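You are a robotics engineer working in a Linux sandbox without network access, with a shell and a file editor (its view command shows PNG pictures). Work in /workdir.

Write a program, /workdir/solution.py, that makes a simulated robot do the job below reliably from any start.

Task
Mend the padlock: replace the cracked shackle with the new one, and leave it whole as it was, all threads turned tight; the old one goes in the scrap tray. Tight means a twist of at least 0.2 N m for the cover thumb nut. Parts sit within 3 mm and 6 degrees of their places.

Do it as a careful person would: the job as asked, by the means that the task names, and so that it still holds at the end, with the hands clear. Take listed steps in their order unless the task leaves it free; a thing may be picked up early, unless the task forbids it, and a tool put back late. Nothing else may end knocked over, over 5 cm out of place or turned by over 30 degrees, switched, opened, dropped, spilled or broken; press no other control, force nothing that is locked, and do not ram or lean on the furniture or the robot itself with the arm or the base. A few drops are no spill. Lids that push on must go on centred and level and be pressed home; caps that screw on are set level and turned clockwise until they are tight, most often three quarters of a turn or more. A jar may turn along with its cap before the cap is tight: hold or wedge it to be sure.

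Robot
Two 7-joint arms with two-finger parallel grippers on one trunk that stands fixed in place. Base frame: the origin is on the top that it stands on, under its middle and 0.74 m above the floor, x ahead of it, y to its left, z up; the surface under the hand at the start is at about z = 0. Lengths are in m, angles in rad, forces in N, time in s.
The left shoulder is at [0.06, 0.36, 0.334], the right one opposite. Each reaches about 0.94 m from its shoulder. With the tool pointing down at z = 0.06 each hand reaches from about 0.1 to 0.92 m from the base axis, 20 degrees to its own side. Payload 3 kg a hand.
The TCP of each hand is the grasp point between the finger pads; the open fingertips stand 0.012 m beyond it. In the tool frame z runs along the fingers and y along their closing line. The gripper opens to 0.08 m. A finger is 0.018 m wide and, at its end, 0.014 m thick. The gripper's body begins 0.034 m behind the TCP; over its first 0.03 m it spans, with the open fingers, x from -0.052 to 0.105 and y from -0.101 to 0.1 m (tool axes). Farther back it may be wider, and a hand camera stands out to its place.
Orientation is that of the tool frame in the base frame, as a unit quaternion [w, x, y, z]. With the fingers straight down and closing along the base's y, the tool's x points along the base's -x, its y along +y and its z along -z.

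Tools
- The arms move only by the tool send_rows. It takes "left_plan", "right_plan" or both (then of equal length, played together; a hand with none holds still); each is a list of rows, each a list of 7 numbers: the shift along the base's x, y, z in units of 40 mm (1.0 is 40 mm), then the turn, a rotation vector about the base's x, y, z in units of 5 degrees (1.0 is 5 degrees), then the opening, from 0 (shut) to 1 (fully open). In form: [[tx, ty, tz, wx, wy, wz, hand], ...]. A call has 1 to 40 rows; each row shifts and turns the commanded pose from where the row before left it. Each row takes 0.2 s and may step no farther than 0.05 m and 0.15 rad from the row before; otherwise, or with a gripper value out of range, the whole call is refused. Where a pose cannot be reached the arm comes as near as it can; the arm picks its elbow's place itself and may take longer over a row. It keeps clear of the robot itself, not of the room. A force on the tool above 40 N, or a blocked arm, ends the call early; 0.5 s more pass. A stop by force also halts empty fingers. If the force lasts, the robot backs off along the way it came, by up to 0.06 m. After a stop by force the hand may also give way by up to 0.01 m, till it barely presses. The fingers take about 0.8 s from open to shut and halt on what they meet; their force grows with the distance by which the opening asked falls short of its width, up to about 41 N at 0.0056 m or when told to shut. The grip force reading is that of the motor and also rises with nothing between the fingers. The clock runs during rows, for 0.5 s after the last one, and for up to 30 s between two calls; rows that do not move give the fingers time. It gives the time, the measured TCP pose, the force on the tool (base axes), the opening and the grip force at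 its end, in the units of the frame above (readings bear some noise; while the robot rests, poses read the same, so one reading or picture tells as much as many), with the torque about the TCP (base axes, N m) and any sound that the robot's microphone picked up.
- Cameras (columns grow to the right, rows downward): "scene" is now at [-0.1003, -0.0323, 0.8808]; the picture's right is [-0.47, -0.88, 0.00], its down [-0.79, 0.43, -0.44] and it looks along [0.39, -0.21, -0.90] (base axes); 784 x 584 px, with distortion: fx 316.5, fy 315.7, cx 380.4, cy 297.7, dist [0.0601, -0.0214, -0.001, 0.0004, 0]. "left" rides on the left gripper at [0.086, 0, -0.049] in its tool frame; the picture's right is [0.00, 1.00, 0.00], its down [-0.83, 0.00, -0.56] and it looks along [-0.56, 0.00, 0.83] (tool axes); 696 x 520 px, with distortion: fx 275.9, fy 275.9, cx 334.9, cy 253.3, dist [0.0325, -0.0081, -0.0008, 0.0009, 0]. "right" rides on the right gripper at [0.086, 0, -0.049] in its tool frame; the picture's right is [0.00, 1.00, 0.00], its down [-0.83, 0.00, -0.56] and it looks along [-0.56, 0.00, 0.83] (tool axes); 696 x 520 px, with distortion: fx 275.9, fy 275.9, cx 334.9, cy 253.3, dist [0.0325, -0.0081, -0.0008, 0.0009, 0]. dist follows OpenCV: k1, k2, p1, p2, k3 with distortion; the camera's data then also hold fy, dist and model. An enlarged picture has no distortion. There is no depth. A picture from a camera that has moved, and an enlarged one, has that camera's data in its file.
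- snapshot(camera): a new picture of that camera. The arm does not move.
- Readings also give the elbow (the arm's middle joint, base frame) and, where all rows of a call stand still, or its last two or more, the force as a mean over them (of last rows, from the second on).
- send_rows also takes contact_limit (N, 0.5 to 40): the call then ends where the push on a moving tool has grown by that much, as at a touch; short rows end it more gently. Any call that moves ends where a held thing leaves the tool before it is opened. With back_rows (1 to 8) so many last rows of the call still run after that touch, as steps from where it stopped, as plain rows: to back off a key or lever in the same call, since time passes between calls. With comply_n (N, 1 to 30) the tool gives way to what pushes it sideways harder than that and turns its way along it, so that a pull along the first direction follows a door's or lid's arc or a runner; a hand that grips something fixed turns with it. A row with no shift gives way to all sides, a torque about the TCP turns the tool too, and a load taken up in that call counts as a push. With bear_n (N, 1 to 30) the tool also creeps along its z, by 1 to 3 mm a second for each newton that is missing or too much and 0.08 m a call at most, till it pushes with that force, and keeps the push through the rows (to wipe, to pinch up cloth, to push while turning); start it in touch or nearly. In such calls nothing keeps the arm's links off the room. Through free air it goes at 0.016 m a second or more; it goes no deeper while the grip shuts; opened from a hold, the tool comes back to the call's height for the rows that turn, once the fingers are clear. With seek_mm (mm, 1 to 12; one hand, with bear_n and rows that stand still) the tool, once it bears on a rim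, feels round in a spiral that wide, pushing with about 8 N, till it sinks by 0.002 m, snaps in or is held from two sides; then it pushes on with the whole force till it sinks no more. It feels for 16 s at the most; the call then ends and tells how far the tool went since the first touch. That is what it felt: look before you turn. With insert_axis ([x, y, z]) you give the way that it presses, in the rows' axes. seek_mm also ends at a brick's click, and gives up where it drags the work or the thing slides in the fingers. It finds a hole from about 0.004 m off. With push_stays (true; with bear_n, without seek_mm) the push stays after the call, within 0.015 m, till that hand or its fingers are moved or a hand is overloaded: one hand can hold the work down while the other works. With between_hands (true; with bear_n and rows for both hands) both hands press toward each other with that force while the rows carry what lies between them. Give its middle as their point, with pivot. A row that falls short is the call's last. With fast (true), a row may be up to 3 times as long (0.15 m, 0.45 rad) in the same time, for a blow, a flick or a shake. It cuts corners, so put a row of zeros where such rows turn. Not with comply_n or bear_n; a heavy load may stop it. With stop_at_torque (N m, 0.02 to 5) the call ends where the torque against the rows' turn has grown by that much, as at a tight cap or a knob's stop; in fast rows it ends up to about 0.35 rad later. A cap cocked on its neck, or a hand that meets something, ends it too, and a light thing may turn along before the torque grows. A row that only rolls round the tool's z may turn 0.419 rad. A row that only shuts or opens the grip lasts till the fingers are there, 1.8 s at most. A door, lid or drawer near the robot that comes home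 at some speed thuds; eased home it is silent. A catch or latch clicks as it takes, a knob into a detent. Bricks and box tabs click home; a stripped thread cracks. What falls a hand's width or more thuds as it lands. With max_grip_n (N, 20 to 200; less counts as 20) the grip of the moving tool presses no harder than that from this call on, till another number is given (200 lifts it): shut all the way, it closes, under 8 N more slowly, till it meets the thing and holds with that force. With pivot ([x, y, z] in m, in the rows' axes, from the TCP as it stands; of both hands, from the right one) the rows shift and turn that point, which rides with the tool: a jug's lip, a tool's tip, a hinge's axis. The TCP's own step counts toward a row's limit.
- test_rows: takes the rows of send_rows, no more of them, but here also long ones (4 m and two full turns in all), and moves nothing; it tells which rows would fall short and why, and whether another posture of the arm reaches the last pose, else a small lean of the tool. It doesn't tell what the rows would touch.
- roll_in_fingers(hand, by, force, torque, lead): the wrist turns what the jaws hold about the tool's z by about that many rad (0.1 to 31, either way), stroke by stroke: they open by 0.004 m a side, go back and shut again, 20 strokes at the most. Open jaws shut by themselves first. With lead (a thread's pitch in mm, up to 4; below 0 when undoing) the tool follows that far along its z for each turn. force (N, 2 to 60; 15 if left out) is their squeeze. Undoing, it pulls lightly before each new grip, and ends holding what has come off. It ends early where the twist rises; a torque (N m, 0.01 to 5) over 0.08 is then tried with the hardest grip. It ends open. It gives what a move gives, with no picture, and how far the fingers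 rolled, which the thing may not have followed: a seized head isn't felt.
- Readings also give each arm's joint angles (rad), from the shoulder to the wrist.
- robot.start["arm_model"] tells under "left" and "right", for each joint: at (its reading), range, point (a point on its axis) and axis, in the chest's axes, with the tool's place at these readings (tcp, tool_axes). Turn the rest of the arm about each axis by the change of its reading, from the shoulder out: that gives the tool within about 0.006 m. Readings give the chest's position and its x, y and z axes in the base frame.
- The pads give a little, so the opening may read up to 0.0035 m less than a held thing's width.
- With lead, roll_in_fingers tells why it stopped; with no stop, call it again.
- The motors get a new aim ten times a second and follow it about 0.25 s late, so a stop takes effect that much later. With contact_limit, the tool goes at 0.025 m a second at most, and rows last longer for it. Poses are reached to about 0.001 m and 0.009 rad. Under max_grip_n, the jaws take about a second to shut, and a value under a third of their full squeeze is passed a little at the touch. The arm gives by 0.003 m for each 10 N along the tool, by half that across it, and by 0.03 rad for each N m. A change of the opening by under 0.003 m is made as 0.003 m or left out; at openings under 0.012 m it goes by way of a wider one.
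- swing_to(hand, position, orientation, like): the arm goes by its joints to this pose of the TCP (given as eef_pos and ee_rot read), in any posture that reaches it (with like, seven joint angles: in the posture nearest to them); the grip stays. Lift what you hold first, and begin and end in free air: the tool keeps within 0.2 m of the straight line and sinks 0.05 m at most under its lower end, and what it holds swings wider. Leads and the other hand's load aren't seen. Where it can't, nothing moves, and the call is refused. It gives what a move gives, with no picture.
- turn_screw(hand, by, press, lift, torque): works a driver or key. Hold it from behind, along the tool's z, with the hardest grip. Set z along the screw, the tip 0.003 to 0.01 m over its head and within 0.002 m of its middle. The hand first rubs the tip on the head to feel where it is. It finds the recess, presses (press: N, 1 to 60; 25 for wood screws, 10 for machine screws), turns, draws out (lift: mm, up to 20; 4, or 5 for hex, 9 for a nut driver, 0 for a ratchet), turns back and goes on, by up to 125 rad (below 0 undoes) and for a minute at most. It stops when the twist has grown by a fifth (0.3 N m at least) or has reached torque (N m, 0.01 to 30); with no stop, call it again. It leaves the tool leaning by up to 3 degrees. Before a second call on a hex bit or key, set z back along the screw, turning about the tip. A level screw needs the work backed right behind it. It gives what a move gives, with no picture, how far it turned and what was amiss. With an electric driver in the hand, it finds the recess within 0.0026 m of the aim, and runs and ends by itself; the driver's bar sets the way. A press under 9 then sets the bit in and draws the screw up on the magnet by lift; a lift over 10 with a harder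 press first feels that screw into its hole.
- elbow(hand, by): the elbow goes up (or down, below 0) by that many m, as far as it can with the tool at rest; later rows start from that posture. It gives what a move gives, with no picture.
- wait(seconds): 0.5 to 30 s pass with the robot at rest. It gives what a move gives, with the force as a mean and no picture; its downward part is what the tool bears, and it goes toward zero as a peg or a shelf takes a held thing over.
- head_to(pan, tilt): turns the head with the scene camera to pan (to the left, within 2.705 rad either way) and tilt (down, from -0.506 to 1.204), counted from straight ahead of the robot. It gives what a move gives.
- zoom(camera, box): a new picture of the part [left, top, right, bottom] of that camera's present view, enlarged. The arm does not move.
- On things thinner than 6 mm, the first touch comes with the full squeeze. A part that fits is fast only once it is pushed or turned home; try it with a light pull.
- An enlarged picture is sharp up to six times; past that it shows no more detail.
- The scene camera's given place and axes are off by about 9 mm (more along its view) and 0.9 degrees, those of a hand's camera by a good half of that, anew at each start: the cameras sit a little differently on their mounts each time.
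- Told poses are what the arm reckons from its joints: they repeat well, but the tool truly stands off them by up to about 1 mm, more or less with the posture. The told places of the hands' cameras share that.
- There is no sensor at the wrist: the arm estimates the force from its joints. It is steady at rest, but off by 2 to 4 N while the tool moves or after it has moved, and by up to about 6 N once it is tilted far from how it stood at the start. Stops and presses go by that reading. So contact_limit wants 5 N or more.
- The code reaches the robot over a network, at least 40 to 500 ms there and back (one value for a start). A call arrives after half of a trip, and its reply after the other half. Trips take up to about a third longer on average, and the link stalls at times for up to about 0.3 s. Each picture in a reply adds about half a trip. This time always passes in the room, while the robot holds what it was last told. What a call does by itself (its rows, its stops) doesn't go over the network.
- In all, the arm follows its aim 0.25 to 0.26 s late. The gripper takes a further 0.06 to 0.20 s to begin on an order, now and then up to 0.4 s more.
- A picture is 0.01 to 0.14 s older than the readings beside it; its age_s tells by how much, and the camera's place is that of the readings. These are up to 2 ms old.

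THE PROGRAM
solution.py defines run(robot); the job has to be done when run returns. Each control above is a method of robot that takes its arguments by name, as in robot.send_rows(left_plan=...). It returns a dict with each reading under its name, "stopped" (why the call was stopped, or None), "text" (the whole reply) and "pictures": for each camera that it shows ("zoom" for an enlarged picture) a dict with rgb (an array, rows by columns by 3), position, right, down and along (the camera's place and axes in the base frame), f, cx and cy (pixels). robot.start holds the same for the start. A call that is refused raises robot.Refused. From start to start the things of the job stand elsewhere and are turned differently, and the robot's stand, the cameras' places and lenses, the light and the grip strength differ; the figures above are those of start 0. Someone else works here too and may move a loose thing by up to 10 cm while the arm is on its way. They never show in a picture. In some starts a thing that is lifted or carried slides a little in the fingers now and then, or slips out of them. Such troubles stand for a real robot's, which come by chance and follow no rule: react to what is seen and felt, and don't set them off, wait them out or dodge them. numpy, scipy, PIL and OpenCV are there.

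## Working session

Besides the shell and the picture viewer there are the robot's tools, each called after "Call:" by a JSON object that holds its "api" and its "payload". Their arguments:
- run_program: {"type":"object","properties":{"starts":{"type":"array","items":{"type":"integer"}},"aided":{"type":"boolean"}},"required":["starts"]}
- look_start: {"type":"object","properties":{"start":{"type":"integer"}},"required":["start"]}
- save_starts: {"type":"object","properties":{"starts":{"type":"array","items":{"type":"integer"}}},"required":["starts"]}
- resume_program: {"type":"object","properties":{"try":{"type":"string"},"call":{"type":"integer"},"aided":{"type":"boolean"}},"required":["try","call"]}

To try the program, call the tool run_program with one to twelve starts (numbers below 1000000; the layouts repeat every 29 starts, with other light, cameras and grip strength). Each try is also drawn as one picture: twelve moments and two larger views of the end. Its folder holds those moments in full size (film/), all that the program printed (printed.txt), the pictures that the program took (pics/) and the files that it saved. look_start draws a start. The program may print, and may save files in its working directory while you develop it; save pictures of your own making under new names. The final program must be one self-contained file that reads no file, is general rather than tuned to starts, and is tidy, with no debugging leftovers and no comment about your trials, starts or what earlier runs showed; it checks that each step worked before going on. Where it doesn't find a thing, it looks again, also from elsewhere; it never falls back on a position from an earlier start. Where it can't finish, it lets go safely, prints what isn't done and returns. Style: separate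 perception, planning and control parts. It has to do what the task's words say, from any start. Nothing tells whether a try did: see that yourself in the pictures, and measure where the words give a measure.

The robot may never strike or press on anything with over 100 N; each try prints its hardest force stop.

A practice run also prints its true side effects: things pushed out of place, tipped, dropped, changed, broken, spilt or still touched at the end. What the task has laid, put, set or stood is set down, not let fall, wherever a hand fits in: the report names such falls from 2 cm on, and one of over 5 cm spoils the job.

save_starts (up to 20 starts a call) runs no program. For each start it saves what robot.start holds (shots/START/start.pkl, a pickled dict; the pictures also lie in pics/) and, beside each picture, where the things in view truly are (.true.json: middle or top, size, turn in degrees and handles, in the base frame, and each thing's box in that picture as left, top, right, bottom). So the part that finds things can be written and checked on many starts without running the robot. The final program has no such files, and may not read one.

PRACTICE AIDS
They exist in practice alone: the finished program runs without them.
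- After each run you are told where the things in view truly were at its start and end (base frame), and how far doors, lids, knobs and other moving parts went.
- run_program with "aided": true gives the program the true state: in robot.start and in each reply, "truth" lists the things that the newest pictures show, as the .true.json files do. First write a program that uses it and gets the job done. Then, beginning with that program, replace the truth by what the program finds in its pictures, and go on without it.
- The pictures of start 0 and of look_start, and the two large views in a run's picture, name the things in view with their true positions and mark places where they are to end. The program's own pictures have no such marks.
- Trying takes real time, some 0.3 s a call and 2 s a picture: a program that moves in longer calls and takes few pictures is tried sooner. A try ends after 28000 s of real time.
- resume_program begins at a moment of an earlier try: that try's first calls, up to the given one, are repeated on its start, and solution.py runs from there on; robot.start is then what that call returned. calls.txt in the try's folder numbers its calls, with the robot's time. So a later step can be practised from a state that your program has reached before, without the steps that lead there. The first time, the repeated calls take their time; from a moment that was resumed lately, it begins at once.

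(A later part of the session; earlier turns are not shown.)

```bash
cd /workdir; cat src/00_head.py src/10_geometry.py src/20_perception.py
```

```text
"""Mend a padlock: replace its cracked shackle with the new one.

The thumb nut is unscrewed and the cover lifted off, both are laid on the repair board, the old
shackle goes into the scrap tray, the new one into the case, and cover and nut go back on.

The parts of this file, in order:
  geometry     poses and their arithmetic
  perception   models of the parts, a search for them in pictures and a fit to their edges
  planning     where to grip a part and where to lay it down, clear of everything else
  control      the motions of an arm
  the job      the steps, each checked before the next
"""

from dataclasses import dataclass, replace

import cv2
import numpy as np
from scipy.ndimage import binary_fill_holes
from scipy.optimize import least_squares
from scipy.spatial.transform import Rotation

# ---------------------------------------------------------------------------------------------
# Geometry: poses are 4 x 4 matrices, lengths are in metres, angles in radians
# ---------------------------------------------------------------------------------------------

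MM = 0.001
UP = np.array([0.0, 0.0, 1.0])


def pose(position=(0, 0, 0), yaw=0.0, rotation=None):
    T = np.eye(4)
    T[:3, :3] = Rotation.from_rotvec([0, 0, yaw]).as_matrix() if rotation is None else rotation
    T[:3, 3] = position
    return T


def twist(v):
    """The pose of a shift v[:3] and a rotation vector v[3:]."""
    return pose(v[:3], rotation=Rotation.from_rotvec(v[3:]).as_matrix())


def inverse(T):
    return pose(-T[:3, :3].T @ T[:3, 3], rotation=T[:3, :3].T)


def apply(T, points):
    return np.asarray(points, float) @ T[:3, :3].T + T[:3, 3]


def shifted(T, shift):
    return pose(T[:3, 3] + shift, rotation=T[:3, :3])


def at_height(T, z):
    return shifted(T, (z - T[2, 3]) * UP)


def yaw_of(T):
    return np.arctan2(T[1, 0], T[0, 0])


def tilt_of(T):
    """The angle between the pose's z axis and the vertical, whichever side is up."""
    return np.arccos(min(1.0, abs(T[2, 2])))


def levelled(T):
    return pose(T[:3, 3], yaw_of(T))


def wrapped(angle):
    return (angle + np.pi) % (2 * np.pi) - np.pi


def unit(v):
    return v / np.maximum(np.linalg.norm(v, axis=-1, keepdims=True), 1e-12)


def gap_between(A, B):
    """The distance and the angle between two poses."""
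    turn = Rotation.from_matrix(A[:3, :3].T @ B[:3, :3]).magnitude()
    return np.linalg.norm(A[:3, 3] - B[:3, 3]), turn
# ---------------------------------------------------------------------------------------------
# Perception: pictures
# ---------------------------------------------------------------------------------------------


class View:
    """A picture and its camera. `told` is the camera's pose as the robot reports it."""

    def __init__(self, picture, correction=None):
        axes = np.stack([picture["right"], picture["down"], picture["along"]], axis=1)
        self.told = pose(picture["position"], rotation=Rotation.from_matrix(axes).as_matrix())
        self.camera = self.told if correction is None else self.told @ correction
        self.focal = np.array([picture["f"], picture.get("fy", picture["f"])], float)
        self.centre = np.array([picture["cx"], picture["cy"]], float)
        self.distortion = np.array(picture.get("dist", np.zeros(5)), float)
        self.rgb = cv2.GaussianBlur(np.asarray(picture["rgb"], np.float32), (0, 0), 0.9)
        self.size = np.array(self.rgb.shape[1::-1])

    def project(self, points, camera=None):
        q = apply(inverse(self.camera if camera is None else camera), points)
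        depth = np.maximum(q[..., 2], 1e-3)
        x, y = np.clip(q[..., 0] / depth, -2, 2), np.clip(q[..., 1] / depth, -2, 2)
        k1, k2, p1, p2, k3 = self.distortion
        r2 = x * x + y * y
        near = np.minimum(r2, 3.0)
        radial = 1 + near * (k1 + near * (k2 + near * k3))
        u = x * radial + 2 * p1 * x * y + p2 * (r2 + 2 * x * x)
        v = y * radial + 2 * p2 * x * y + p1 * (r2 + 2 * y * y)
        return np.stack([u, v], axis=-1) * self.focal + self.centre

    def shows(self, pixels, margin=2):
        return np.all((pixels >= margin) & (pixels <= self.size - 1 - margin), axis=-1)

    def pixels_per_metre(self, point):
        return self.focal[0] / max(apply(inverse(self.camera), point)[2], 0.02)

    def box_round(self, point, radius):
        """The part of the picture that shows a level circle, in the picture's proportions."""
        rim = arc(point, radius, spacing=radius / 4)[0]
        pixels = np.clip(self.project(np.concatenate([rim, rim + 8 * MM * UP])), 0, self.size)
        low, high = pixels.min(axis=0), pixels.max(axis=0)
        extent = np.clip(np.max((high - low) / self.size), 1 / 6, 1) * self.size
        corner = np.clip((low + high - extent) / 2, 0, self.size - extent)
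        return [int(v) for v in (*corner, *(corner + extent))]

    def colours_at(self, points):
        return sample(self.rgb, self.project(points)[None])[0]


def sample(image, pixels):
    pixels = pixels.astype(np.float32)
    return cv2.remap(image, pixels[..., 0], pixels[..., 1], cv2.INTER_LINEAR,
                     borderMode=cv2.BORDER_REPLICATE)


class TopView:
    """A picture redrawn from above on the plane at height z; rows follow x, columns y."""

    def __init__(self, view, low, high, z, step=MM):
        self.low, self.z, self.step = np.array(low[:2], float), z, step
        x, y = np.meshgrid(np.arange(low[0], high[0], step), np.arange(low[1], high[1], step),
                           indexing="ij")
        pixels = view.project(np.stack([x, y, np.full_like(x, z)], axis=-1))
        blur = 0.4 * step * view.pixels_per_metre([x.mean(), y.mean(), z])
        self.rgb = sample(cv2.GaussianBlur(view.rgb, (0, 0), max(blur, 0.3)), pixels)
        self.seen = view.shows(pixels)

    def point(self, row, column):
        return np.array([*(self.low + self.step * np.array([row, column])), self.z])

    def matches(self, feature, marks, yaws, count):
        """The best places of a pattern, as (score, pose). `marks` pairs points with weights."""
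        feature = np.where(self.seen, feature, 0).astype(np.float32)
        points = np.concatenate([p for p, _ in marks])
        weights = np.concatenate([np.full(len(p), w / len(p)) for p, w in marks])
        half = int(np.linalg.norm(points[:, :2], axis=1).max() / self.step) + 2
        best = np.full(feature.shape, -np.inf, np.float32)
        best_yaw = np.zeros(feature.shape)
        for yaw in yaws:
            cells = np.rint(apply(pose(yaw=yaw), points)[:, :2] / self.step).astype(int) + half
            kernel = np.zeros((2 * half + 1, 2 * half + 1), np.float32)
            np.add.at(kernel, tuple(cells.T), weights)
            score = cv2.filter2D(feature, -1, kernel, borderType=cv2.BORDER_CONSTANT)
            best_yaw[score > best] = yaw
            best = np.maximum(best, score)
        found = []
        for _ in range(count):
            row, column = np.unravel_index(np.argmax(best), best.shape)
            found.append((float(best[row, column]),
                          pose(self.point(row, column), best_yaw[row, column])))
            cv2.circle(best, (int(column), int(row)), int(12 * MM / self.step), -1e9, -1)
        return found


def ramp(value, low, high):
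    """0 at `low`, 1 at `high`, linear between them."""
    return np.clip((value - low) / (high - low), 0, 1)


def brightness(rgb):
    return np.log(rgb.mean(axis=-1) + 25)


def colour_ratios(rgb):
    """Green over red and blue over green."""
    red, green, blue = np.moveaxis(rgb + 4, -1, 0)
    return green / red, blue / green


def brassiness(rgb):
    """Yellow, or the white of brass that mirrors a lamp."""
    green, blue = colour_ratios(rgb)
    yellow = ramp(green, 0.60, 0.70) * ramp(blue, 0.68, 0.52) * ramp(rgb[..., 0], 35, 60)
    return np.maximum(yellow, ramp(rgb[..., :2].min(axis=-1), 205, 235))


def redness(rgb):
    green, blue = colour_ratios(rgb)
    return ramp(green, 0.60, 0.45) * ramp(blue, 0.55, 0.70)


def greyness(rgb):
    return ramp((rgb[..., 2] + 4) / (rgb[..., 0] + 4), 0.45, 0.62)


def disc(diameter):
    width = int(np.clip(2 * (diameter // 2) + 1, 3, 41))
    return cv2.getStructuringElement(cv2.MORPH_ELLIPSE, (width, width))


# ---------------------------------------------------------------------------------------------
# Perception: models of the parts
#
# In a part's frame x points to the shackle's bow, y to the long leg and z up, as in the whole
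# lock. The origin is the middle of the top face, or for a shackle the centre of its bow.
# ---------------------------------------------------------------------------------------------


@dataclass
class Edges:
    """Points on a part's edges, the way along the edge and the way to its brighter side."""

    points: np.ndarray
    along: np.ndarray
    bright: np.ndarray
    group: np.ndarray     # a part is recognised when each of its groups above 0 is seen

    @staticmethod
    def of(points, along, bright, group=1):
        n = len(points)
        return Edges(points, np.broadcast_to(along, (n, 3)), np.broadcast_to(bright, (n, 3)),
                     np.broadcast_to(group, n))

    @staticmethod
    def joined(parts):
        return Edges(*(np.concatenate(column) for column in zip(*(vars(p).values() for p in parts))))

    def where(self, keep):
        return Edges(*(column[keep] for column in vars(self).values()))


def line(start, end, spacing=MM):
    start, end = np.array(start, float), np.array(end, float)
    n = max(1, round(np.linalg.norm(end - start) / spacing))
    return start + (end - start) * ((np.arange(n) + 0.5) / n)[:, None]


def arc(centre, radius, start=0.0, end=2 * np.pi, spacing=MM):
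    """Points on a level arc, and their outward directions."""
    n = max(3, round(radius * (end - start) / spacing))
    angles = start + (end - start) * (np.arange(n) + 0.5) / n
    outward = np.stack([np.cos(angles), np.sin(angles), np.zeros(n)], axis=1)
    return np.array(centre) + radius * outward, outward


def rounded_rectangle(half_x, half_y, radius, spacing=1.5 * MM):
    """Points on the outline of a level rounded rectangle, and their outward directions."""
    points, outward = [], []
    for quarter in range(4):
        turn = pose(yaw=quarter * np.pi / 2)
        a, b = (half_x, half_y) if quarter % 2 == 0 else (half_y, half_x)
        side = line((a, radius - b, 0), (a, b - radius, 0), spacing)
        corner, radial = arc((a - radius, b - radius, 0), radius, 0, np.pi / 2, spacing)
        points.append(apply(turn, np.concatenate([side, corner])))
        outward.append(apply(turn, np.concatenate([np.tile([1, 0, 0], (len(side), 1)), radial])))
    return np.concatenate(points), np.concatenate(outward)


def grid(low, high, spacing, z=0.0):
    """Points that fill a level rectangle, its border included."""
    axes = [np.linspace(a, b, int(np.ceil((b - a) / spacing)) + 1) for a, b in zip(low, high)]
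    x, y = np.meshgrid(*axes)
    return np.stack([x.ravel(), y.ravel(), np.full(x.size, z)], axis=1)


def dark_slab_outline(half_x, half_y, radius, thickness, eye):
    """A dark slab's silhouette: the top rim on the far sides, the bottom rim on the near ones."""
    points, outward = rounded_rectangle(half_x, half_y, radius)
    near = np.sum((eye - points) * outward, axis=1) > 0
    points = points - thickness * near[:, None] * UP
    return Edges.of(points, np.cross(UP, outward), outward, group=0), near


def bright_stroke(start, end, width, spacing=0.8 * MM):
    points = line(start, end, spacing)
    along = unit(np.subtract(end, start))
    sides = (np.cross(UP, along), -np.cross(UP, along))
    return Edges.joined([Edges.of(points + side * width / 2, along, -side) for side in sides])


class Part:
    """What the search and the fit need to know of a part."""

    name = ""
    rest_height = 0.0     # of the origin over the surface that the part lies on
    size = 0.0            # the radius of a sphere round `middle` that holds the part
    middle = np.zeros(3)
    yaws = np.radians(np.arange(-180, 180, 5))
    edge_step = 0.12      # the least step in shade that counts as an edge
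    tolerance = 0.6 * MM  # how far an edge may lie from the model's
    least_support = 0.5   # the share of its edges that has to be seen
    flat_bonus = 0.04     # the support that a fit may lose by being laid flat
    reaches = np.array([4, 4, 3, 2, 1.5, 1, 0.7, 0.7]) * MM  # how far each round of a fit looks
    leans = [(0.2, 0, 0), (-0.2, 0, 0), (0, 0.2, 0), (0, -0.2, 0)]  # further starts for a poor fit

    def shade(self, rgb, scale, colour=None):
        """The picture in which edges are looked for; `scale` is in pixels per metre."""
        return brightness(rgb)

    def face_colour(self, view, T):
        return None

    def variants(self, T):
        """The poses that a place found from above may stand for."""
        return [T]

    def looks_right(self, view, T):
        """False where the outline fits but the surface is another part's."""
        return True


class Nut(Part):
    name = "thumb nut"
    radius, face_radius, hole_radius, height = 13 * MM, 12 * MM, 3.7 * MM, 13 * MM
    rest_height = height
    size = 17 * MM
    middle = np.array([0, 0, -height / 2])
    yaws = [0.0]
    least_support = 0.6

    def edges(self, eye):
        rim, outward = arc((0, 0, 0), self.face_radius, spacing=0.8 * MM)
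        hole, radial = arc((0, 0, 0), self.hole_radius, spacing=0.8 * MM)
        return Edges.joined([Edges.of(rim, np.cross(UP, outward), -outward),
                             Edges.of(hole, np.cross(UP, radial), radial, group=0)])

    def face_colour(self, view, T):
        return np.median(view.colours_at(apply(T, arc((0, 0, 0), 8 * MM)[0])), axis=0)

    def shade(self, rgb, scale, colour=None):
        unlike = np.linalg.norm(rgb - colour, axis=-1) / (np.linalg.norm(colour) + 20)
        return -0.5 * np.tanh(unlike / 0.2)

    def pattern(self, top):
        face = np.concatenate([arc((0, 0, 0), r * MM)[0] for r in (6, 8, 10.5)])
        return brassiness(top.rgb), [(face, 1), (arc((0, 0, 0), 16 * MM)[0], -0.6),
                                     (arc((0, 0, 0), 1.5 * MM)[0], -0.2)]

    def body(self):
        ring = np.concatenate([arc((0, 0, 0), r * MM, spacing=3 * MM)[0] for r in (4, 9, 13)])
        return np.concatenate([ring, ring - self.height * UP])


class Cover(Part):
    name = "cover"
    half_x, half_y, corner, thickness = 28 * MM, 38 * MM, 7 * MM, 8 * MM
    rest_height = thickness
    size = 47 * MM
    middle = np.array([0, 0, -thickness / 2])
    # The straight strokes of the raised lettering: from (x, y), to (x, y) and width, in mm.
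    strokes = [(5.2, 25.3, 13.7, 25.3, 1.8), (13.15, 24.2, 13.15, 21.5, 1.5),
               (9.85, 24.2, 9.85, 21.6, 1.5), (5.2, 19.5, 13.7, 19.5, 1.8),
               (13.15, 18.4, 13.15, 15.4, 1.5), (9.85, 18.4, 9.85, 15.6, 1.5),
               (5.75, 18.4, 5.75, 15.3, 1.5), (5.2, 13.3, 13.7, 13.3, 1.8),
               (5.2, 6.2, 11.5, 6.2, 1.7), (7.4, -0.55, 13.7, -0.55, 1.7),
< truncated 30 characters >, 1.3, 1.7), (6.7, -3.3, 13.7, -3.3, 1.8),
               (5.75, -4.4, 5.75, -8.0, 1.5), (5.2, -19.4, 13.7, -19.4, 1.8),
               (10.6, -21.6, 13.4, -24.2, 1.7), (8.5, -21.7, 5.6, -24.7, 1.8)]
    relief = 0.5 * MM

    def __init__(self):
        parts = [bright_stroke((a * MM, b * MM, self.relief), (c * MM, d * MM, self.relief), w * MM)
                 for a, b, c, d, w in self.strokes]
        for radius, side in ((4.6 * MM, -1), (2.85 * MM, 1)):
            ring, outward = arc((9.45 * MM, -12.8 * MM, self.relief), radius)
            parts.append(Edges.of(ring, np.cross(UP, outward), side * outward))
        self.lettering = Edges.joined(parts)

    def edges(self, eye):
        outline, _ = dark_slab_outline(self.half_x, self.half_y, self.corner, self.thickness, eye)
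        return Edges.joined([self.lettering, outline])

    def pattern(self, top):
        light = brightness(top.rgb)
        light = light - np.median(light[top.seen])
        inside = np.concatenate([grid((-24 * MM, -33 * MM), (1 * MM, 33 * MM), 2 * MM),
                                 grid((17 * MM, -33 * MM), (24 * MM, 33 * MM), 2 * MM)])
        rim, _ = rounded_rectangle(self.half_x - 2 * MM, self.half_y - 2 * MM, self.corner)
        around, _ = rounded_rectangle(self.half_x + 4 * MM, self.half_y + 4 * MM, self.corner)
        letters = self.lettering.points + 0.9 * MM * self.lettering.bright
        return ramp(light, -0.1, -0.7), [(inside, 0.7), (rim, 0.6), (around, -0.7), (letters, -0.3)]

    def variants(self, T):
        return [T, T @ pose(yaw=np.pi)]

    def body(self):
        top = grid((-self.half_x, -self.half_y), (self.half_x, self.half_y), 4 * MM)
        return np.concatenate([top, top - self.thickness * UP])


class Case(Part):
    name = "case"
    half_x, half_y, corner, thickness = 27 * MM, 37 * MM, 6 * MM, 16 * MM
    rest_height = thickness
    size = 47 * MM
    stud = np.array([-11 * MM, 0, 17 * MM])
    pin = np.array([20.3 * MM, 0, 7 * MM])

    def edges(self, eye):
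        outline, near = dark_slab_outline(self.half_x, self.half_y, self.corner, 0, eye)
        x, y = outline.points[:, 0], np.abs(outline.points[:, 1])
        groove = (x > 0) & (y > 14 * MM) & (y < 30 * MM)
        bar = [bright_stroke((8.5 * MM, -15 * MM, 0), (8.5 * MM, 15 * MM, 0), 9 * MM),
               bright_stroke((4.6 * MM, 0, 0), (12.4 * MM, 0, 0), 32.5 * MM, 0.5 * MM)]
        return Edges.joined(bar + [outline.where(~near & ~groove)])

    def shade(self, rgb, scale, colour=None):
        return brightness(rgb) + 0.5 * brassiness(rgb)

    def body(self):
        top = grid((-self.half_x, -self.half_y), (self.half_x, self.half_y), 4 * MM)
        posts = [arc(self.stud, 3 * MM)[0], arc(self.pin, 2.5 * MM)[0]]
        return np.concatenate([top, *posts])


class Shackle(Part):
    """A U of round wire."""

    bow, wire, long_leg, short_leg = 22 * MM, 5 * MM, 62.5 * MM, 48.5 * MM
    rest_height = wire
    size = 52 * MM
    middle = np.array([-17 * MM, 0, 0])
    reaches = np.array([7, 6, 5, 4, 3, 2, 1.5, 1, 1]) * MM

    def __init__(self):
        bow, radial = arc((0, 0, 0), self.bow, -np.pi / 2, np.pi / 2, 1.5 * MM)
        long = line((-self.long_leg, self.bow, 0), (0, self.bow, 0), 1.5 * MM)
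        short = line((-self.short_leg, -self.bow, 0), (0, -self.bow, 0), 1.5 * MM)
        self.axis = np.concatenate([bow, long, short])
        self.outward = np.concatenate([radial, np.tile([0, 1, 0], (len(long), 1)),
                                       np.tile([0, -1, 0], (len(short), 1))])
        self.limb = np.repeat([1, 2, 3], [len(bow), len(long), len(short)])
        self.ends = np.array([[-self.long_leg, self.bow, 0], [-self.short_leg, -self.bow, 0]])

    def visible_angle(self, side, facing, reach):
        """How far round from the line of sight the wire stands out from its background."""
        return np.full(len(side), np.pi / 2)

    def edges(self, eye):
        along = np.cross(UP, self.outward)
        sight = unit(eye - self.axis)
        across = sight - along * np.sum(sight * along, axis=1, keepdims=True)
        facing = unit(across)
        parts = []
        for side in (np.cross(along, facing), np.cross(facing, along)):
            angle = self.visible_angle(side, facing, np.linalg.norm(across, axis=1))[:, None]
            normal = np.cos(angle) * facing + np.sin(angle) * side
            parts.append(Edges.of(self.axis + self.wire * normal, along, -side, self.limb))
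        for end in self.ends:
            lean = np.arctan2(eye[1] - end[1], eye[2] - end[2])
            angles = lean / 2 + np.linspace(-0.55, 0.55, 15)
            normal = np.stack([np.zeros(15), np.sin(angles), np.cos(angles)], axis=1)
            along = np.cross([1, 0, 0], normal)
            parts.append(Edges.of(end + self.wire * normal, along, [1, 0, 0], group=0))
        return Edges.joined(parts)

    def pattern(self, top):
        shade = self.shade(top.rgb, 1 / top.step)
        ridge = ramp(cv2.morphologyEx(shade, cv2.MORPH_TOPHAT, disc(16 * MM / top.step)), 0.05, 0.45)
        beside = np.concatenate([self.axis + s * 9 * MM * self.outward for s in (1, -1)])
        beyond = np.concatenate([line(e - [4 * MM, 0, 0], e - [12 * MM, 0, 0]) for e in self.ends])
        return ridge, [(self.axis, 1), (beside, -0.7), (beyond, -0.2)]

    def body(self):
        offsets = (self.outward, -self.outward, UP, -UP)
        return np.concatenate([self.axis + self.wire * offset for offset in offsets])

    def spottiness(self, view, T):
        """How much the colour changes along the legs."""
        changes = []
        for end in self.ends:
            for side in (-2.5 * MM, 0, 2.5 * MM):
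                strip = line(end + [4 * MM, side, 4 * MM], [-10 * MM, end[1] + side, 4 * MM])
                blue = np.log(view.colours_at(apply(T, strip))[:, 2] + 15)
                changes.append(np.abs(blue[3:] - blue[:-3]))
        return float(np.median(np.concatenate(changes)))


class NewShackle(Shackle):
    """Polished wire shows as a bright band where it mirrors what is above the horizon."""

    name = "new shackle"
    horizon = -0.08       # the sine of the lowest mirrored ray that is still bright
    tolerance = 0.8 * MM
    least_support = 0.6

    def visible_angle(self, side, facing, reach):
        lean = np.arctan2(side[:, 2], facing[:, 2])
        return np.clip((lean + np.arccos(np.clip(self.horizon / reach, -1, 1))) / 2, 0, np.pi / 2)

    def shade(self, rgb, scale, colour=None):
        return np.log(cv2.morphologyEx(rgb[..., 2], cv2.MORPH_CLOSE, disc(5 * MM * scale)) + 40)

    def looks_right(self, view, T):
        return self.spottiness(view, T) < 0.09


class OldShackle(Shackle):
    """Rusty wire shows by its spots."""

    name = "cracked shackle"
    tolerance = 1.6 * MM
    edge_step = 0.03
    least_support = 0.45
    flat_bonus = 0.25

    def shade(self, rgb, scale, colour=None):
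        blue, spot = np.log(rgb[..., 2] + 15), disc(5 * MM * scale)
        spots = (cv2.morphologyEx(blue, cv2.MORPH_CLOSE, spot)
                 - cv2.morphologyEx(blue, cv2.MORPH_OPEN, spot))
        spots = cv2.morphologyEx(ramp(spots, 0.08, 0.35), cv2.MORPH_CLOSE, spot)
        return 0.6 * cv2.GaussianBlur(spots, (0, 0), max(0.5, 0.6 * MM * scale))

    def looks_right(self, view, T):
        return self.spottiness(view, T) > 0.04


NUT, COVER, CASE, NEW_SHACKLE, OLD_SHACKLE = Nut(), Cover(), Case(), NewShackle(), OldShackle()

# Where the parts sit in the whole lock, in the frame of its case.
SEAT = {
    COVER: pose((0, 0, COVER.thickness)),
    NUT: pose((CASE.stud[0], 0, COVER.thickness + NUT.height)),
    NEW_SHACKLE: pose((41.2 * MM, 0, -6 * MM)),
    OLD_SHACKLE: pose((41.2 * MM, 0, -6 * MM)),
}
THREAD_LENGTH, THREAD_PITCH = 6 * MM, 1 * MM    # a loose nut rests that far over its seat

# The repair board, in a frame on the table under its middle, turned as the lock on it is.
BOARD_TOP = 11 * MM
BOARD_HALF = np.array([0.10, 0.24])
CASE_ON_BOARD = pose((-22 * MM, 0, BOARD_TOP + CASE.rest_height))
TRAY = pose((-2 * MM, -172 * MM, 15 * MM))    # the middle of its floor
TRAY_HALF = np.array([0.070, 0.055])
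RAILS = pose((0, 160 * MM, 19 * MM))          # the middle between their tops
BOARD_BOXES = MM * np.array([                 # x from, x to, y from, y to, top
    (-100, 100, -240, 240, 11),
    (-25, -19, 128, 192, 19), (19, 25, 128, 192, 19),                      # rails
    (-40, -4, 38, 48, 20), (-40, -4, -48, -38, 20),                        # blocks beside the lock,
    (-60, -50, 16, 32, 20), (-60, -50, -32, -16, 20),                      # behind it
    (6, 24, 13, 31, 16), (6, 24, -31, -13, 16),                            # and under its shackle
    (-72, 68, -227, -117, 35), (-68, 64, -223, -121, 15)])                 # the tray and its floor


# ---------------------------------------------------------------------------------------------
# Perception: fitting models to the edges in pictures
# ---------------------------------------------------------------------------------------------

# How far a fit may move a part: along its x, y and z, and about these axes.
FREE = np.array([0.02, 0.02, 0.02, 0.3, 0.3, 0.3])
UPRIGHT = np.array([0.02, 0.02, 0.01, 1e-3, 1e-3, 1e-4])
LYING = np.array([0.02, 0.02, 1e-5, 1e-4, 1e-4, 0.3])


@dataclass
class Match:
    """Edge points of one part in one view, with the picture's edges that belong to them."""

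    edges: Edges
    pixels: np.ndarray
    normals: np.ndarray
    weights: np.ndarray
    scale: float          # pixels per metre


def match_edges(view, camera, part, T, shade, reach):
    """Look across each of the part's edges, `reach` far, for the likeliest edge of the picture."""
    edges = part.edges(apply(inverse(T), camera[:3, 3]))
    pixels = view.project(apply(T, edges.points), camera)
    keep = view.shows(pixels, 4)
    edges, pixels = edges.where(keep), pixels[keep]
    scale = view.pixels_per_metre(T[:3, 3])
    if len(pixels) == 0:
        return Match(edges, pixels, pixels, np.zeros(0), scale)
    along = unit(view.project(apply(T, edges.points + 0.2 * MM * edges.along), camera) - pixels)
    bright = view.project(apply(T, edges.points + 0.2 * MM * edges.bright), camera) - pixels
    normals = along[:, ::-1] * [1, -1]
    normals *= np.where(np.sum(normals * bright, axis=1) < 0, -1, 1)[:, None]

    radius = max(2, int(round(max(reach, 1.2 * part.tolerance) * scale)))
    offsets = np.arange(-radius - 3, radius + 4)
    across = pixels[:, None] + offsets[None, :, None] * normals[:, None]
    profile = np.mean([sample(shade, across + s * along[:, None]) for s in (-1.5, 0, 1.5)], axis=0)
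    steps = 0.75 * (profile[:, 4:] - profile[:, :-4] + profile[:, 3:-1] - profile[:, 1:-3])
    before, here, after = steps[:, :-2], steps[:, 1:-1], steps[:, 2:]
    offsets = offsets[3:-3]
    merit = np.where((here >= before) & (here > after) & (here > part.edge_step), here, 0)
    best = np.argmax(np.sqrt(merit) * np.exp(-0.7 * (offsets / radius) ** 2), axis=1)
    pick = np.arange(len(best)), best
    curve = np.minimum(before[pick] - 2 * here[pick] + after[pick], -1e-6)
    offset = offsets[best] + np.clip(0.5 * (before[pick] - after[pick]) / curve, -0.5, 0.5)
    weights = np.minimum(merit[pick] / (2.5 * part.edge_step), 1)
    return Match(edges, pixels + offset[:, None] * normals, normals, weights, scale)


def misfit(view, camera, T, match):
    """How far each edge point lies from its edge in the picture, in metres."""
    pixels = view.project(apply(T, match.edges.points), camera)
    return np.sum((pixels - match.pixels) * match.normals, axis=1) / match.scale


def adjust(sightings, scene, spread, reaches):
    """Fit parameters to pictures, and tell which share of each sighting's edges was found.

    `sightings` pairs views with parts; `scene(x)` gives for each the pose of the camera and that
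    of the part; `spread` is how far each parameter is expected to lie from zero.
    """
    x = np.zeros(len(spread))
    for stage, reach in enumerate(reaches):
        poses = scene(x)
        if stage in (0, len(reaches) // 2):
            shades = [part.shade(view.rgb, view.pixels_per_metre(T[:3, 3]), part.face_colour(view, T))
                      for (view, part), (_, T) in zip(sightings, poses)]
        matches = [match_edges(view, camera, part, T, shade, reach)
                   for (view, part), (camera, T), shade in zip(sightings, poses, shades)]
        weights = np.concatenate([m.weights for m in matches])
        softness = np.concatenate([np.full(len(m.weights), max(0.35 * reach, 0.7 / m.scale))
                                   for m in matches])

        def errors(v):
            return np.concatenate([misfit(view, camera, T, m) for (view, _), (camera, T), m
                                   in zip(sightings, scene(v), matches)])

        error = errors(x)
        slope = np.stack([(errors(x + 1e-5 * e) - error) / 1e-5 for e in np.eye(len(x))], axis=1)
        step = np.zeros(len(x))
        for _ in range(5):
            trust = weights / (1 + ((error + slope @ step) / softness) ** 2) ** 2 / (3 * softness) ** 2
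            normal = slope.T @ (trust[:, None] * slope) + np.diag(spread ** -2.0)
            step = -np.linalg.solve(normal, slope.T @ (trust * error) + x / spread ** 2)
        x = x + step
    support = []
    for (view, part), (camera, T), m in zip(sightings, scene(x), matches):
        close = np.abs(misfit(view, camera, T, m)) < max(part.tolerance, 1.2 / m.scale)
        support.append(share_found(close & (m.weights > 0), m.edges.group))
    return x, support


def share_found(found, group):
    """Between the share found of all telling edges and that of the worst group of them."""
    if np.sum(group > 0) < 30:
        return 0.0
    worst = min(found[group == g].mean() for g in np.unique(group[group > 0]))
    return float(found[group > 0].mean() + worst) / 2


@dataclass
class Fit:
    pose: np.ndarray
    support: float
    views: list
    flat: bool = False


def fit_part(views, part, guess, spread=FREE):
    """The pose of one part that fits its edges in these views."""
    pivot = pose(part.middle)

    def placed(x):
        return guess @ pivot @ twist(x) @ inverse(pivot)

    x, support = adjust([(view, part) for view in views],
                        lambda x: [(view.camera, placed(x)) for view in views], spread, part.reaches)
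    return Fit(placed(x), min(support), views)


def search_part(view, part, low, high, surface=BOARD_TOP, count=3, yaws=None):
    """Places in a region where the picture looks like the part lying on a surface."""
    border = part.size + 10 * MM
    top = TopView(view, np.array(low[:2]) - border, np.array(high[:2]) + border,
                  surface + part.rest_height)
    if top.seen.mean() < 0.05:
        return []
    feature, marks = part.pattern(top)
    return top.matches(feature, marks, part.yaws if yaws is None else yaws, count)
```

```bash
cd /workdir; cat src/30_finding.py src/40_planning.py
```

```text
# ---------------------------------------------------------------------------------------------
# Perception: finding the board, what stands near it, and the parts
# ---------------------------------------------------------------------------------------------

FLAT_ENOUGH = np.radians(3)
LEAFLET_SLOPE = 2.6       # the leaflet rises no more steeply than this from its foot
LEAFLET_HEIGHT = 0.28


def find_board(view, low, high, step, yaws):
    """The pose of the grey board with its red tray, or None."""
    top = TopView(view, low, high, BOARD_TOP, step)
    tray = apply(TRAY, grid(-0.8 * TRAY_HALF, 0.8 * TRAY_HALF, step))
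    rims = [rounded_rectangle(*(BOARD_HALF + side * 1.5 * step), step, step)[0] for side in (-1, 1)]
    face = grid((-BOARD_HALF[0], -0.4 * BOARD_HALF[1]), BOARD_HALF, 2 * step)
    marks = [(rims[0], 1), (rims[1], -1), (face, 0.5), (tray, -1)]
    score, board = top.matches(greyness(top.rgb) - redness(top.rgb), marks, yaws, 1)[0]
    return at_height(board, 0) if score > 1.2 else None


def leaflet_heights(view, board, low, high, step):
    """The heights of what stands on the wooden table beyond the board and leans away from it."""
    top = TopView(view, low, high, 0, step)
    rows, columns = np.indices(top.seen.shape)
    places = apply(inverse(board), np.stack([low[0] + rows * step, low[1] + columns * step,
                                             np.zeros(rows.shape)], axis=-1))
    beyond = places[..., 0] > BOARD_HALF[0] + 6 * MM
    foreign = binary_fill_holes((greyness(top.rgb) > 0.5) & beyond & top.seen)
    foreign = cv2.morphologyEx(foreign.astype(np.uint8), cv2.MORPH_CLOSE, disc(8 * MM / step))
    foreign = cv2.morphologyEx(foreign, cv2.MORPH_OPEN, disc(30 * MM / step))
    behind_foot = np.cumsum(np.maximum.accumulate(foreign, axis=0), axis=0) * step
    return np.minimum(behind_foot * LEAFLET_SLOPE, LEAFLET_HEIGHT).astype(np.float32)


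def calibrate(views, nut):
    """Find how a hand's camera really sits, from views of the whole lock from several sides.

    `nut` is the nut's rough pose. Returns the camera's correction and the pose of the case, or
    None where the pictures do not bear them out.
    """
    around = np.array([0.035, 0.035, 0])
    seen = []
    for view in views:
        for _, guess in search_part(view, NUT, nut[:3, 3] - around, nut[:3, 3] + around,
                                    nut[2, 3] - NUT.height, 1):
            fit = fit_part([view], NUT, guess, UPRIGHT)
            if fit.support >= NUT.least_support:
                seen.append((view, apply(inverse(view.camera), fit.pose[:3, 3])))
    if len(seen) < 3:
        return None

    def disagreement(x):
        errors = [apply(view.camera @ twist(x[:6]), point) - nut[:3, 3] - [*x[6:], 0]
                  for view, point in seen]
        return np.concatenate([np.ravel(errors) / (0.7 * MM), x[:3] / 0.005, x[3:6] / 0.01])

    rough = least_squares(disagreement, np.zeros(8), x_scale=MM).x
    nut = shifted(nut, [*rough[6:], 0])
    cover = nut @ inverse(SEAT[NUT]) @ SEAT[COVER]

    def correction(x):
        return twist(rough[:6]) @ twist(x[:6])

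    def parts(x):
        return shifted(nut, [*x[6:8], 0]), cover @ pose([*x[8:10], 0], x[10])

    def scene(x):
        return [(view.camera @ correction(x), T) for view in views for T in parts(x)]

    spread = np.array([0.005] * 3 + [0.01] * 3 + [0.01] * 4 + [0.05])
    x, support = adjust([(view, part) for view in views for part in (NUT, COVER)], scene, spread,
                        Part.reaches[2:])
    if np.mean(support) < 0.7:
        return None
    return correction(x), parts(x)[1] @ inverse(SEAT[COVER])


def laid_flat(T, part, surface, eye):
    """The pose moved along the line of sight till the part lies flat on a surface."""
    middle = apply(T, part.middle)
    height = surface + part.rest_height + part.middle[2]
    middle = eye + (middle - eye) * (height - eye[2]) / (middle[2] - eye[2])
    return pose(middle, yaw_of(T)) @ pose(-part.middle)


def best_of(fits):
    return max(fits, key=lambda fit: fit.support, default=None)


def fit_leaning(views, part, guesses):
    """The best free fit from any of these poses; a poor one is begun again with other tilts."""
    best = best_of([fit_part(views, part, guess) for guess in guesses])
    if 0.4 * part.least_support < best.support < 0.8:
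        pivot = pose(part.middle)
        starts = [best.pose @ pivot @ twist([0, 0, 0, *lean]) @ inverse(pivot) for lean in part.leans]
        best = best_of([best] + [fit_part(views, part, start) for start in starts])
    return best


def recognise(views, part, guesses, relief):
    """The fit of a part near any of these poses, or None.

    A part that lies flat on one of the relief's surfaces is fitted as lying there.
    """
    best = fit_leaning(views, part, guesses)
    if best.support < 0.4 * part.least_support:
        return None
    bottom = apply(best.pose, part.middle)[2] - part.middle[2] - part.rest_height
    surfaces = np.unique(relief.under(apply(best.pose, part.body())).round(3))
    eye = np.mean([view.camera[:3, 3] for view in views], axis=0)
    flat = best_of([fit_part(views, part, laid_flat(best.pose, part, surface, eye), LYING)
                    for surface in surfaces if abs(surface - bottom) < 9 * MM])
    if flat is not None:
        alike = tilt_of(best.pose) < FLAT_ENOUGH and gap_between(flat.pose, best.pose)[0] < 4 * MM
        if flat.support > best.support - (0.25 if alike else part.flat_bonus):
            best = Fit(flat.pose, flat.support, views, flat=True)
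    if best.support < part.least_support or not part.looks_right(views[-1], best.pose):
        return None
    return best


def find_part(view, part, centre, radius, relief):
    """Search the region round a point for a part, on each of the levels there."""
    low, high = centre[:2] - radius, centre[:2] + radius
    levels = [BOARD_TOP + 4 * MM]
    if relief.under(grid(low, high, 10 * MM)).max() > BOARD_TOP + 15 * MM:
        levels.append(BOARD_TOP + 22 * MM)
    for level in levels:
        for score, guess in search_part(view, part, low, high, level):
            if score > 0.25 and relief.under(apply(guess, part.middle)) < 0.06:
                fit = recognise([view], part, part.variants(guess), relief)
                if fit is not None:
                    return fit
    return None
# ---------------------------------------------------------------------------------------------
# Planning: what stands where
# ---------------------------------------------------------------------------------------------


class Relief:
    """Heights over the table, on a grid in the base frame."""

    low, high, step = np.array([-0.1, -0.5]), np.array([0.7, 0.5]), 2 * MM
    shape = tuple(np.rint((high - low) / step).astype(int))

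    def __init__(self, heights=None):
        self.heights = np.zeros(self.shape, np.float32) if heights is None else heights

    @classmethod
    def of_board(cls, board):
        cells = np.moveaxis(np.indices(cls.shape), 0, -1) * cls.step + cls.low
        x, y = np.moveaxis((cells - board[:2, 3]) @ board[:2, :2], -1, 0)
        relief = cls()
        for x0, x1, y0, y1, top in BOARD_BOXES:
            relief.heights[(x >= x0) & (x <= x1) & (y >= y0) & (y <= y1)] = top
        return relief

    @classmethod
    def of_points(cls, points):
        relief = cls()
        np.maximum.at(relief.heights, cls.cells(points), points[:, 2])
        return cls(cv2.morphologyEx(relief.heights, cv2.MORPH_CLOSE, np.ones((5, 5), np.uint8)))

    @classmethod
    def cells(cls, points):
        cells = np.rint((np.asarray(points)[..., :2] - cls.low) / cls.step).astype(int)
        return tuple(np.moveaxis(np.clip(cells, 0, np.array(cls.shape) - 1), -1, 0))

    def under(self, points):
        return self.heights[self.cells(points)]

    def clearance(self, points):
        """How far the points could sink before the first of them touches."""
        return np.min(points[..., 2] - self.under(points), axis=-1)

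    def widened(self, margin):
        return Relief(cv2.dilate(self.heights, disc(2 * margin / self.step))) if margin else self

    def __or__(self, other):
        return Relief(np.maximum(self.heights, other.heights))


class Bench:
    """What is known of the work place. `parts` holds the poses of the parts that are at rest."""

    def __init__(self):
        self.board = None
        self.fixtures = Relief()
        self.leaflet = Relief()
        self.parts = {}

    def set_board(self, board):
        self.board = board
        self.fixtures = Relief.of_board(board)

    def surfaces(self, without=None):
        """The true relief: what a part may lie on."""
        return self.relief(0, without) | self.leaflet

    def obstacles(self, margin, without=None):
        """The relief with a margin round everything."""
        return self.relief(margin, without) | self.leaflet.widened(8 * MM)

    def relief(self, margin, without):
        relief = self.fixtures
        for part, T in self.parts.items():
            if part is not without:
                relief = relief | Relief.of_points(apply(T, part.body()))
        return relief.widened(margin)

    def seat(self, part):
        return self.parts[CASE] @ SEAT[part]

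    def seated(self, part):
        """Whether the part sits in its place in the lock; the nut may be anywhere on its stud."""
        if part not in self.parts:
            return False
        T = inverse(self.seat(part)) @ self.parts[part]
        if part is NUT:
            return np.linalg.norm(T[:2, 3]) < 3 * MM and -2 * MM < T[2, 3] < THREAD_LENGTH + 2 * MM
        distance, angle = gap_between(T, np.eye(4))
        return distance < 2.2 * MM and angle < np.radians(3.5)

    def move_lock(self, case):
        """Take note of where the case now lies, with what is seated in it."""
        change = case @ inverse(self.parts[CASE])
        for part in [CASE] + [part for part in SEAT if self.seated(part)]:
            self.parts[part] = change @ self.parts[part]

    def in_tray(self, part):
        body = apply(inverse(self.board @ TRAY) @ self.parts[part], part.body())
        return np.all(np.abs(body[:, :2]) < TRAY_HALF + 2 * MM)

    def reserved(self):
        """The room that the work on the lock and at the tray needs."""
        seat = self.seat(NEW_SHACKLE)
        fingers = grid((-12 * MM, -48 * MM), (12 * MM, 48 * MM), 4 * MM)
        tray = apply(self.board @ TRAY, grid(-TRAY_HALF, TRAY_HALF, 4 * MM))
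        points = [apply(seat, fingers), apply(seat, NEW_SHACKLE.body()), tray,
                  apply(self.parts[CASE], CASE.body())]
        return Relief.of_points(np.concatenate(points))

    def laid_aside(self, part):
        """Whether the part lies level and out of the way."""
        T = self.parts[part]
        return tilt_of(T) < FLAT_ENOUGH and not self.reserved().under(apply(T, part.body())).any()

    def let_fall(self, part, T):
        """Take note that a part has come down from this pose."""
        T = levelled(T)
        self.parts[part] = shifted(T, -self.surfaces(part).clearance(apply(T, part.body())) * UP)


# ---------------------------------------------------------------------------------------------
# Planning: grips, places and routes
#
# A hand's frame lies at its TCP with z up, y along the closing line and the camera towards -x.
# ---------------------------------------------------------------------------------------------

WIDEST = 80 * MM
FINGER_TIP = 12 * MM      # beyond the TCP
HOVER = 45 * MM           # an empty hand takes its last look this far over its grip
HEADROOM = 6 * MM         # between what moves and what it passes over
LOWEST_EMPTY = 70 * MM    # an empty hand travels at least this high
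HIGHEST = 0.32


def hand_body(gap, opening):
    """Points on the underside of a hand whose fingers move between two gaps."""
    finger = np.concatenate([
        grid((-9 * MM, gap / 2), (9 * MM, opening / 2 + 14 * MM), 3 * MM, -FINGER_TIP),
        grid((-11 * MM, opening / 2), (11 * MM, opening / 2 + 24 * MM), 4 * MM, 4 * MM),
        grid((-11 * MM, opening / 2), (11 * MM, opening / 2 + 36 * MM), 6 * MM, 16 * MM)])
    palm = grid((-0.052, -0.101), (0.052, 0.101), 13 * MM, 34 * MM)
    camera = grid((-0.105, -0.05), (-0.052, 0.05), 13 * MM, 34 * MM)
    return np.concatenate([finger, finger * [1, -1, 1], palm, camera])


def raised_clear(hand, body, obstacles, least=0.0):
    """The pose lifted till the body has headroom, and by `least` in any case."""
    return shifted(hand, max(least, HEADROOM - obstacles.clearance(apply(hand, body))) * UP)


class Wrist:
    """How far an arm can turn a hand that points down."""

    def __init__(self, model):
        self.shoulder = np.array(model["point"][0][:2])
        self.sense = np.sign(model["axis"][-1][2] / -model["tool_axes"][2][2])
        self.limits = np.array(model["range"][-1]) + np.radians([22, -14])

    def yaws(self, T):
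        """The least and the greatest yaw at this place."""
        x, y = T[:2, 3] - self.shoulder
        return np.sort(np.arctan2(y, x) + self.sense * self.limits)

    def yaw(self, T):
        """The pose's yaw, counted on beyond half a turn as the wrist does."""
        middle = self.yaws(T).mean()
        return middle + wrapped(yaw_of(T) - middle)

    def allows(self, T):
        least, greatest = self.yaws(T)
        return least - 1e-6 <= self.yaw(T) <= greatest + 1e-6

    def turn(self, start, goal):
        return self.yaw(goal) - self.yaw(start)


@dataclass
class Hold:
    """A way to pinch a part, in the part's frame."""

    point: tuple          # between the fingers
    yaw: float            # of the hand
    width: float
    span: float           # between the two places that the finger tips have to reach below,
    depths: tuple         # and how far at least and at most
    cost: float = 0.0


def shackle_holds():
    wire, bow, depths = Shackle.wire, Shackle.bow, (1.5 * MM, 3.5 * MM)
    holds = []
    for flip, extra in ((0, 0), (np.pi, 0.4)):
        holds += [Hold((x * MM, 0, 0), flip, 2 * (bow + wire), 2 * bow, depths, cost + extra)
                  for x, cost in ((-1, 0), (-13, 1.0), (-26, 1.4))]
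        holds += [Hold((x * MM, y, 0), flip, 2 * wire, 0, depths, 2.0 + extra)
                  for x in (-13, -32) for y in (bow, -bow)]
        holds += [Hold((bow * np.cos(a), bow * np.sin(a), 0), flip + a + np.pi / 2, 2 * wire, 0,
                       depths, 2.5 + extra) for a in np.radians([-50, 0, 50])]
    return holds


NUT_HOLD = Hold((0, 0, 0), 0, 2 * NUT.radius, 2 * NUT.radius, (6 * MM, 9.5 * MM))
HOLDS = {
    NUT: [replace(NUT_HOLD, yaw=yaw) for yaw in np.radians(np.arange(0, 360, 15))],
    COVER: [Hold((0, y * MM, 0), yaw, 2 * COVER.half_x, 2 * COVER.half_x, (3.5 * MM, 6 * MM), cost)
            for yaw in (np.pi / 2, -np.pi / 2) for y, cost in ((0, 0), (12, 1), (-12, 1))],
    NEW_SHACKLE: shackle_holds(),
    OLD_SHACKLE: shackle_holds(),
}


@dataclass
class Grip:
    hold: Hold
    hand: np.ndarray
    opening: float
    slack: float          # how much higher the hand may stay
    cost: float

    @property
    def hover(self):
        return at_height(self.hand, max(self.hand[2, 3] + HOVER, LOWEST_EMPTY))


def plan_grip(hold, T, obstacles):
    """The hand's pose for a hold on a part at T, or None where the fingers have no room."""
    pinch = T @ pose(hold.point, hold.yaw)
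    across = pinch[:3, 1]
    lowest = pinch[2, 3] - abs(across[2]) * hold.span / 2
    shallow, deep = hold.depths
    hand = pose([*pinch[:2, 3], lowest + FINGER_TIP - deep], np.arctan2(-across[0], across[1]))
    for play, extra in ((7 * MM, 0), (4 * MM, 0.3)):
        opening = hold.width + 2 * play
        lift = max(0, 1 * MM - obstacles.clearance(apply(hand, hand_body(hold.width, opening))))
        if lift <= deep - shallow:
            return Grip(hold, shifted(hand, lift * UP), opening, deep - shallow - lift,
                        hold.cost + extra + 0.1 * lift / MM)
    return None


def plan_grips(part, T, obstacles, hand, wrist):
    """The grips on a part at T, the best first."""
    grips = [plan_grip(hold, T, obstacles) for hold in HOLDS[part]]
    grips = [grip for grip in grips if grip is not None and wrist.allows(grip.hand)]
    return sorted(grips, key=lambda grip: grip.cost + 0.05 * abs(wrist.turn(hand, grip.hand)))


@dataclass
class Load:
    """A part between the fingers; its poses are in the hand's frame."""

    part: Part
    held: np.ndarray
    width: float
    seen: Fit = None      # as it last showed in the camera, which tells whether it slides

    def points(self):
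        return apply(self.held, self.part.body())

    def hand_for(self, target):
        """The upright hand that brings the part down on the surface under this level pose."""
        turn = pose(yaw=yaw_of(target) - yaw_of(self.held))
        place = apply(target, self.part.middle) - apply(turn @ self.held, self.part.middle)
        place[2] = target[2, 3] - self.part.rest_height - self.points()[:, 2].min()
        return shifted(turn, place)

    def fits_at(self, target, obstacles):
        """Whether the fingers have room to let go there."""
        fingers = hand_body(self.width, self.width + 10 * MM)
        return obstacles.clearance(apply(self.hand_for(target), fingers)) > -0.5 * MM


def plan_places(load, bench, hand, wrists):
    """Free places on the board to lay a load down, the best first."""
    part = load.part
    obstacles = bench.obstacles(4 * MM)
    crowded = obstacles | bench.reserved().widened(3 * MM)
    for loose in set(SEAT) & set(bench.parts):
        if not bench.seated(loose):
            crowded = crowded | Relief.of_points(apply(bench.parts[loose], loose.body())).widened(0.01)
    free = (crowded.heights < BOARD_TOP + MM).astype(np.uint8)
    room = Relief(cv2.distanceTransform(free, cv2.DIST_L2, 3) * Relief.step)
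    spots = apply(bench.board, grid(0.02 - BOARD_HALF, BOARD_HALF - 0.02, 6 * MM,
                                    BOARD_TOP + part.rest_height))
    fingers = hand_body(load.width, load.width + 14 * MM)
    ranked = []
    for yaw in yaw_of(bench.board) + np.radians(np.arange(0, 360, 30)):
        first = pose(spots[0], yaw) @ pose([*-part.middle[:2], 0])
        shifts = (spots - spots[0])[:, None]
        body = apply(first, part.body()) + shifts
        grip = load.hand_for(first)
        places = grip[:3, 3] + shifts[:, 0]
        space = room.under(body).min(axis=1)
        borne = np.mean(bench.fixtures.under(body) > 0, axis=1)
        clear = obstacles.clearance(apply(grip, fingers) + shifts)
        cramped = sum(ramp(np.linalg.norm(places[:, :2] - wrist.shoulder, axis=1), 0.30, 0.27)
                      for wrist in wrists) + ramp(np.linalg.norm(places[:, :2], axis=1), 0.16, 0.13)
        cost = (2 * ramp(space, 15 * MM, 0) + 5 * (1 - borne) + 2 * cramped
                + 4 * np.linalg.norm(places - hand[:3, 3], axis=1)
                + 0.2 * abs(wrapped(yaw_of(grip) - yaw_of(hand))))
        good = np.flatnonzero((space > 0) & (borne > 0.85) & (clear > -0.5 * MM))
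        while len(good):
            best = good[np.argmin(cost[good])]
            ranked.append((cost[best], shifted(first, shifts[best, 0])))
            good = good[np.linalg.norm(spots[good] - spots[best], axis=1) > 0.05]
    places = [place for _, place in sorted(ranked, key=lambda entry: entry[0])]
    return rail_places(load, bench) + places if isinstance(part, Shackle) else places


def rail_places(load, bench):
    """The poses in which a shackle lies across both rails, if they are free."""
    obstacles = bench.obstacles(3 * MM)
    places = [bench.board @ RAILS @ pose(yaw=yaw) @ pose((17 * MM, 0, Shackle.wire))
              for yaw in (0, np.pi)]
    return [place for place in places if load.fits_at(place, obstacles)
            and obstacles.clearance(apply(place, load.part.body())) > -MM]


def tray_places(load, bench):
    """The poses in which a load lies in the middle of the scrap tray."""
    obstacles, part = bench.obstacles(3 * MM), load.part
    places = [bench.board @ TRAY @ pose((0, 0, part.rest_height), yaw) @ pose(-part.middle)
              for yaw in np.radians([0, 180, 15, -15, 165, -165, 90, -90, 40, -40, 140, -140])]
    return [place for place in places if load.fits_at(place, obstacles)]


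def plan_looks(point, hand, obstacles):
    """Poses from which an empty hand's camera looks down on a point, the nearest first."""
    for turn in np.radians([0, 30, -30, 60, -60, 90, -90, 120, -120, 150, -150, 180]):
        look = pose(point, yaw_of(hand) + turn) @ pose((45 * MM, 0, 70 * MM))
        clear = raised_clear(look, hand_body(WIDEST, WIDEST), obstacles)
        if clear[2, 3] < look[2, 3] + 0.03:
            yield clear


def plan_routes(start, goal, wrist, body, obstacles, hub, lowest):
    """Routes that go up, across at a clear height and down, the lowest first."""
    start = levelled(start)
    detours = [[], [pose(start[:3, 3], yaw_of(goal))], [pose(goal[:3, 3], yaw_of(start))],
               [pose(hub, yaw_of(start)), pose(hub, yaw_of(goal))]]
    routes = []
    for detour in detours:
        corners = [start, *detour, goal]
        if not all(wrist.allows(corner) for corner in corners[1:]):
            continue
        height = max(lowest, goal[2, 3])
        for A, B in zip(corners, corners[1:]):
            turn, shift = wrist.turn(A, B), B[:3, 3] - A[:3, 3]
            count = int(np.linalg.norm(shift[:2]) / (3 * MM) + abs(turn) / 0.04) + 2
            path = [at_height(pose(A[:3, 3] + s * shift, yaw_of(A) + s * turn), 0)
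                    for s in np.linspace(0, 1, count)]
            height = max(height, HEADROOM - min(obstacles.clearance(apply(T, body)) for T in path))
        if height <= HIGHEST:
            route = [at_height(start, max(start[2, 3], height))]
            route += [at_height(corner, height) for corner in corners[1:]] + [goal]
            routes.append((height + 3 * MM * len(detour), route))
    return [route for _, route in sorted(routes, key=lambda entry: entry[0])]
```

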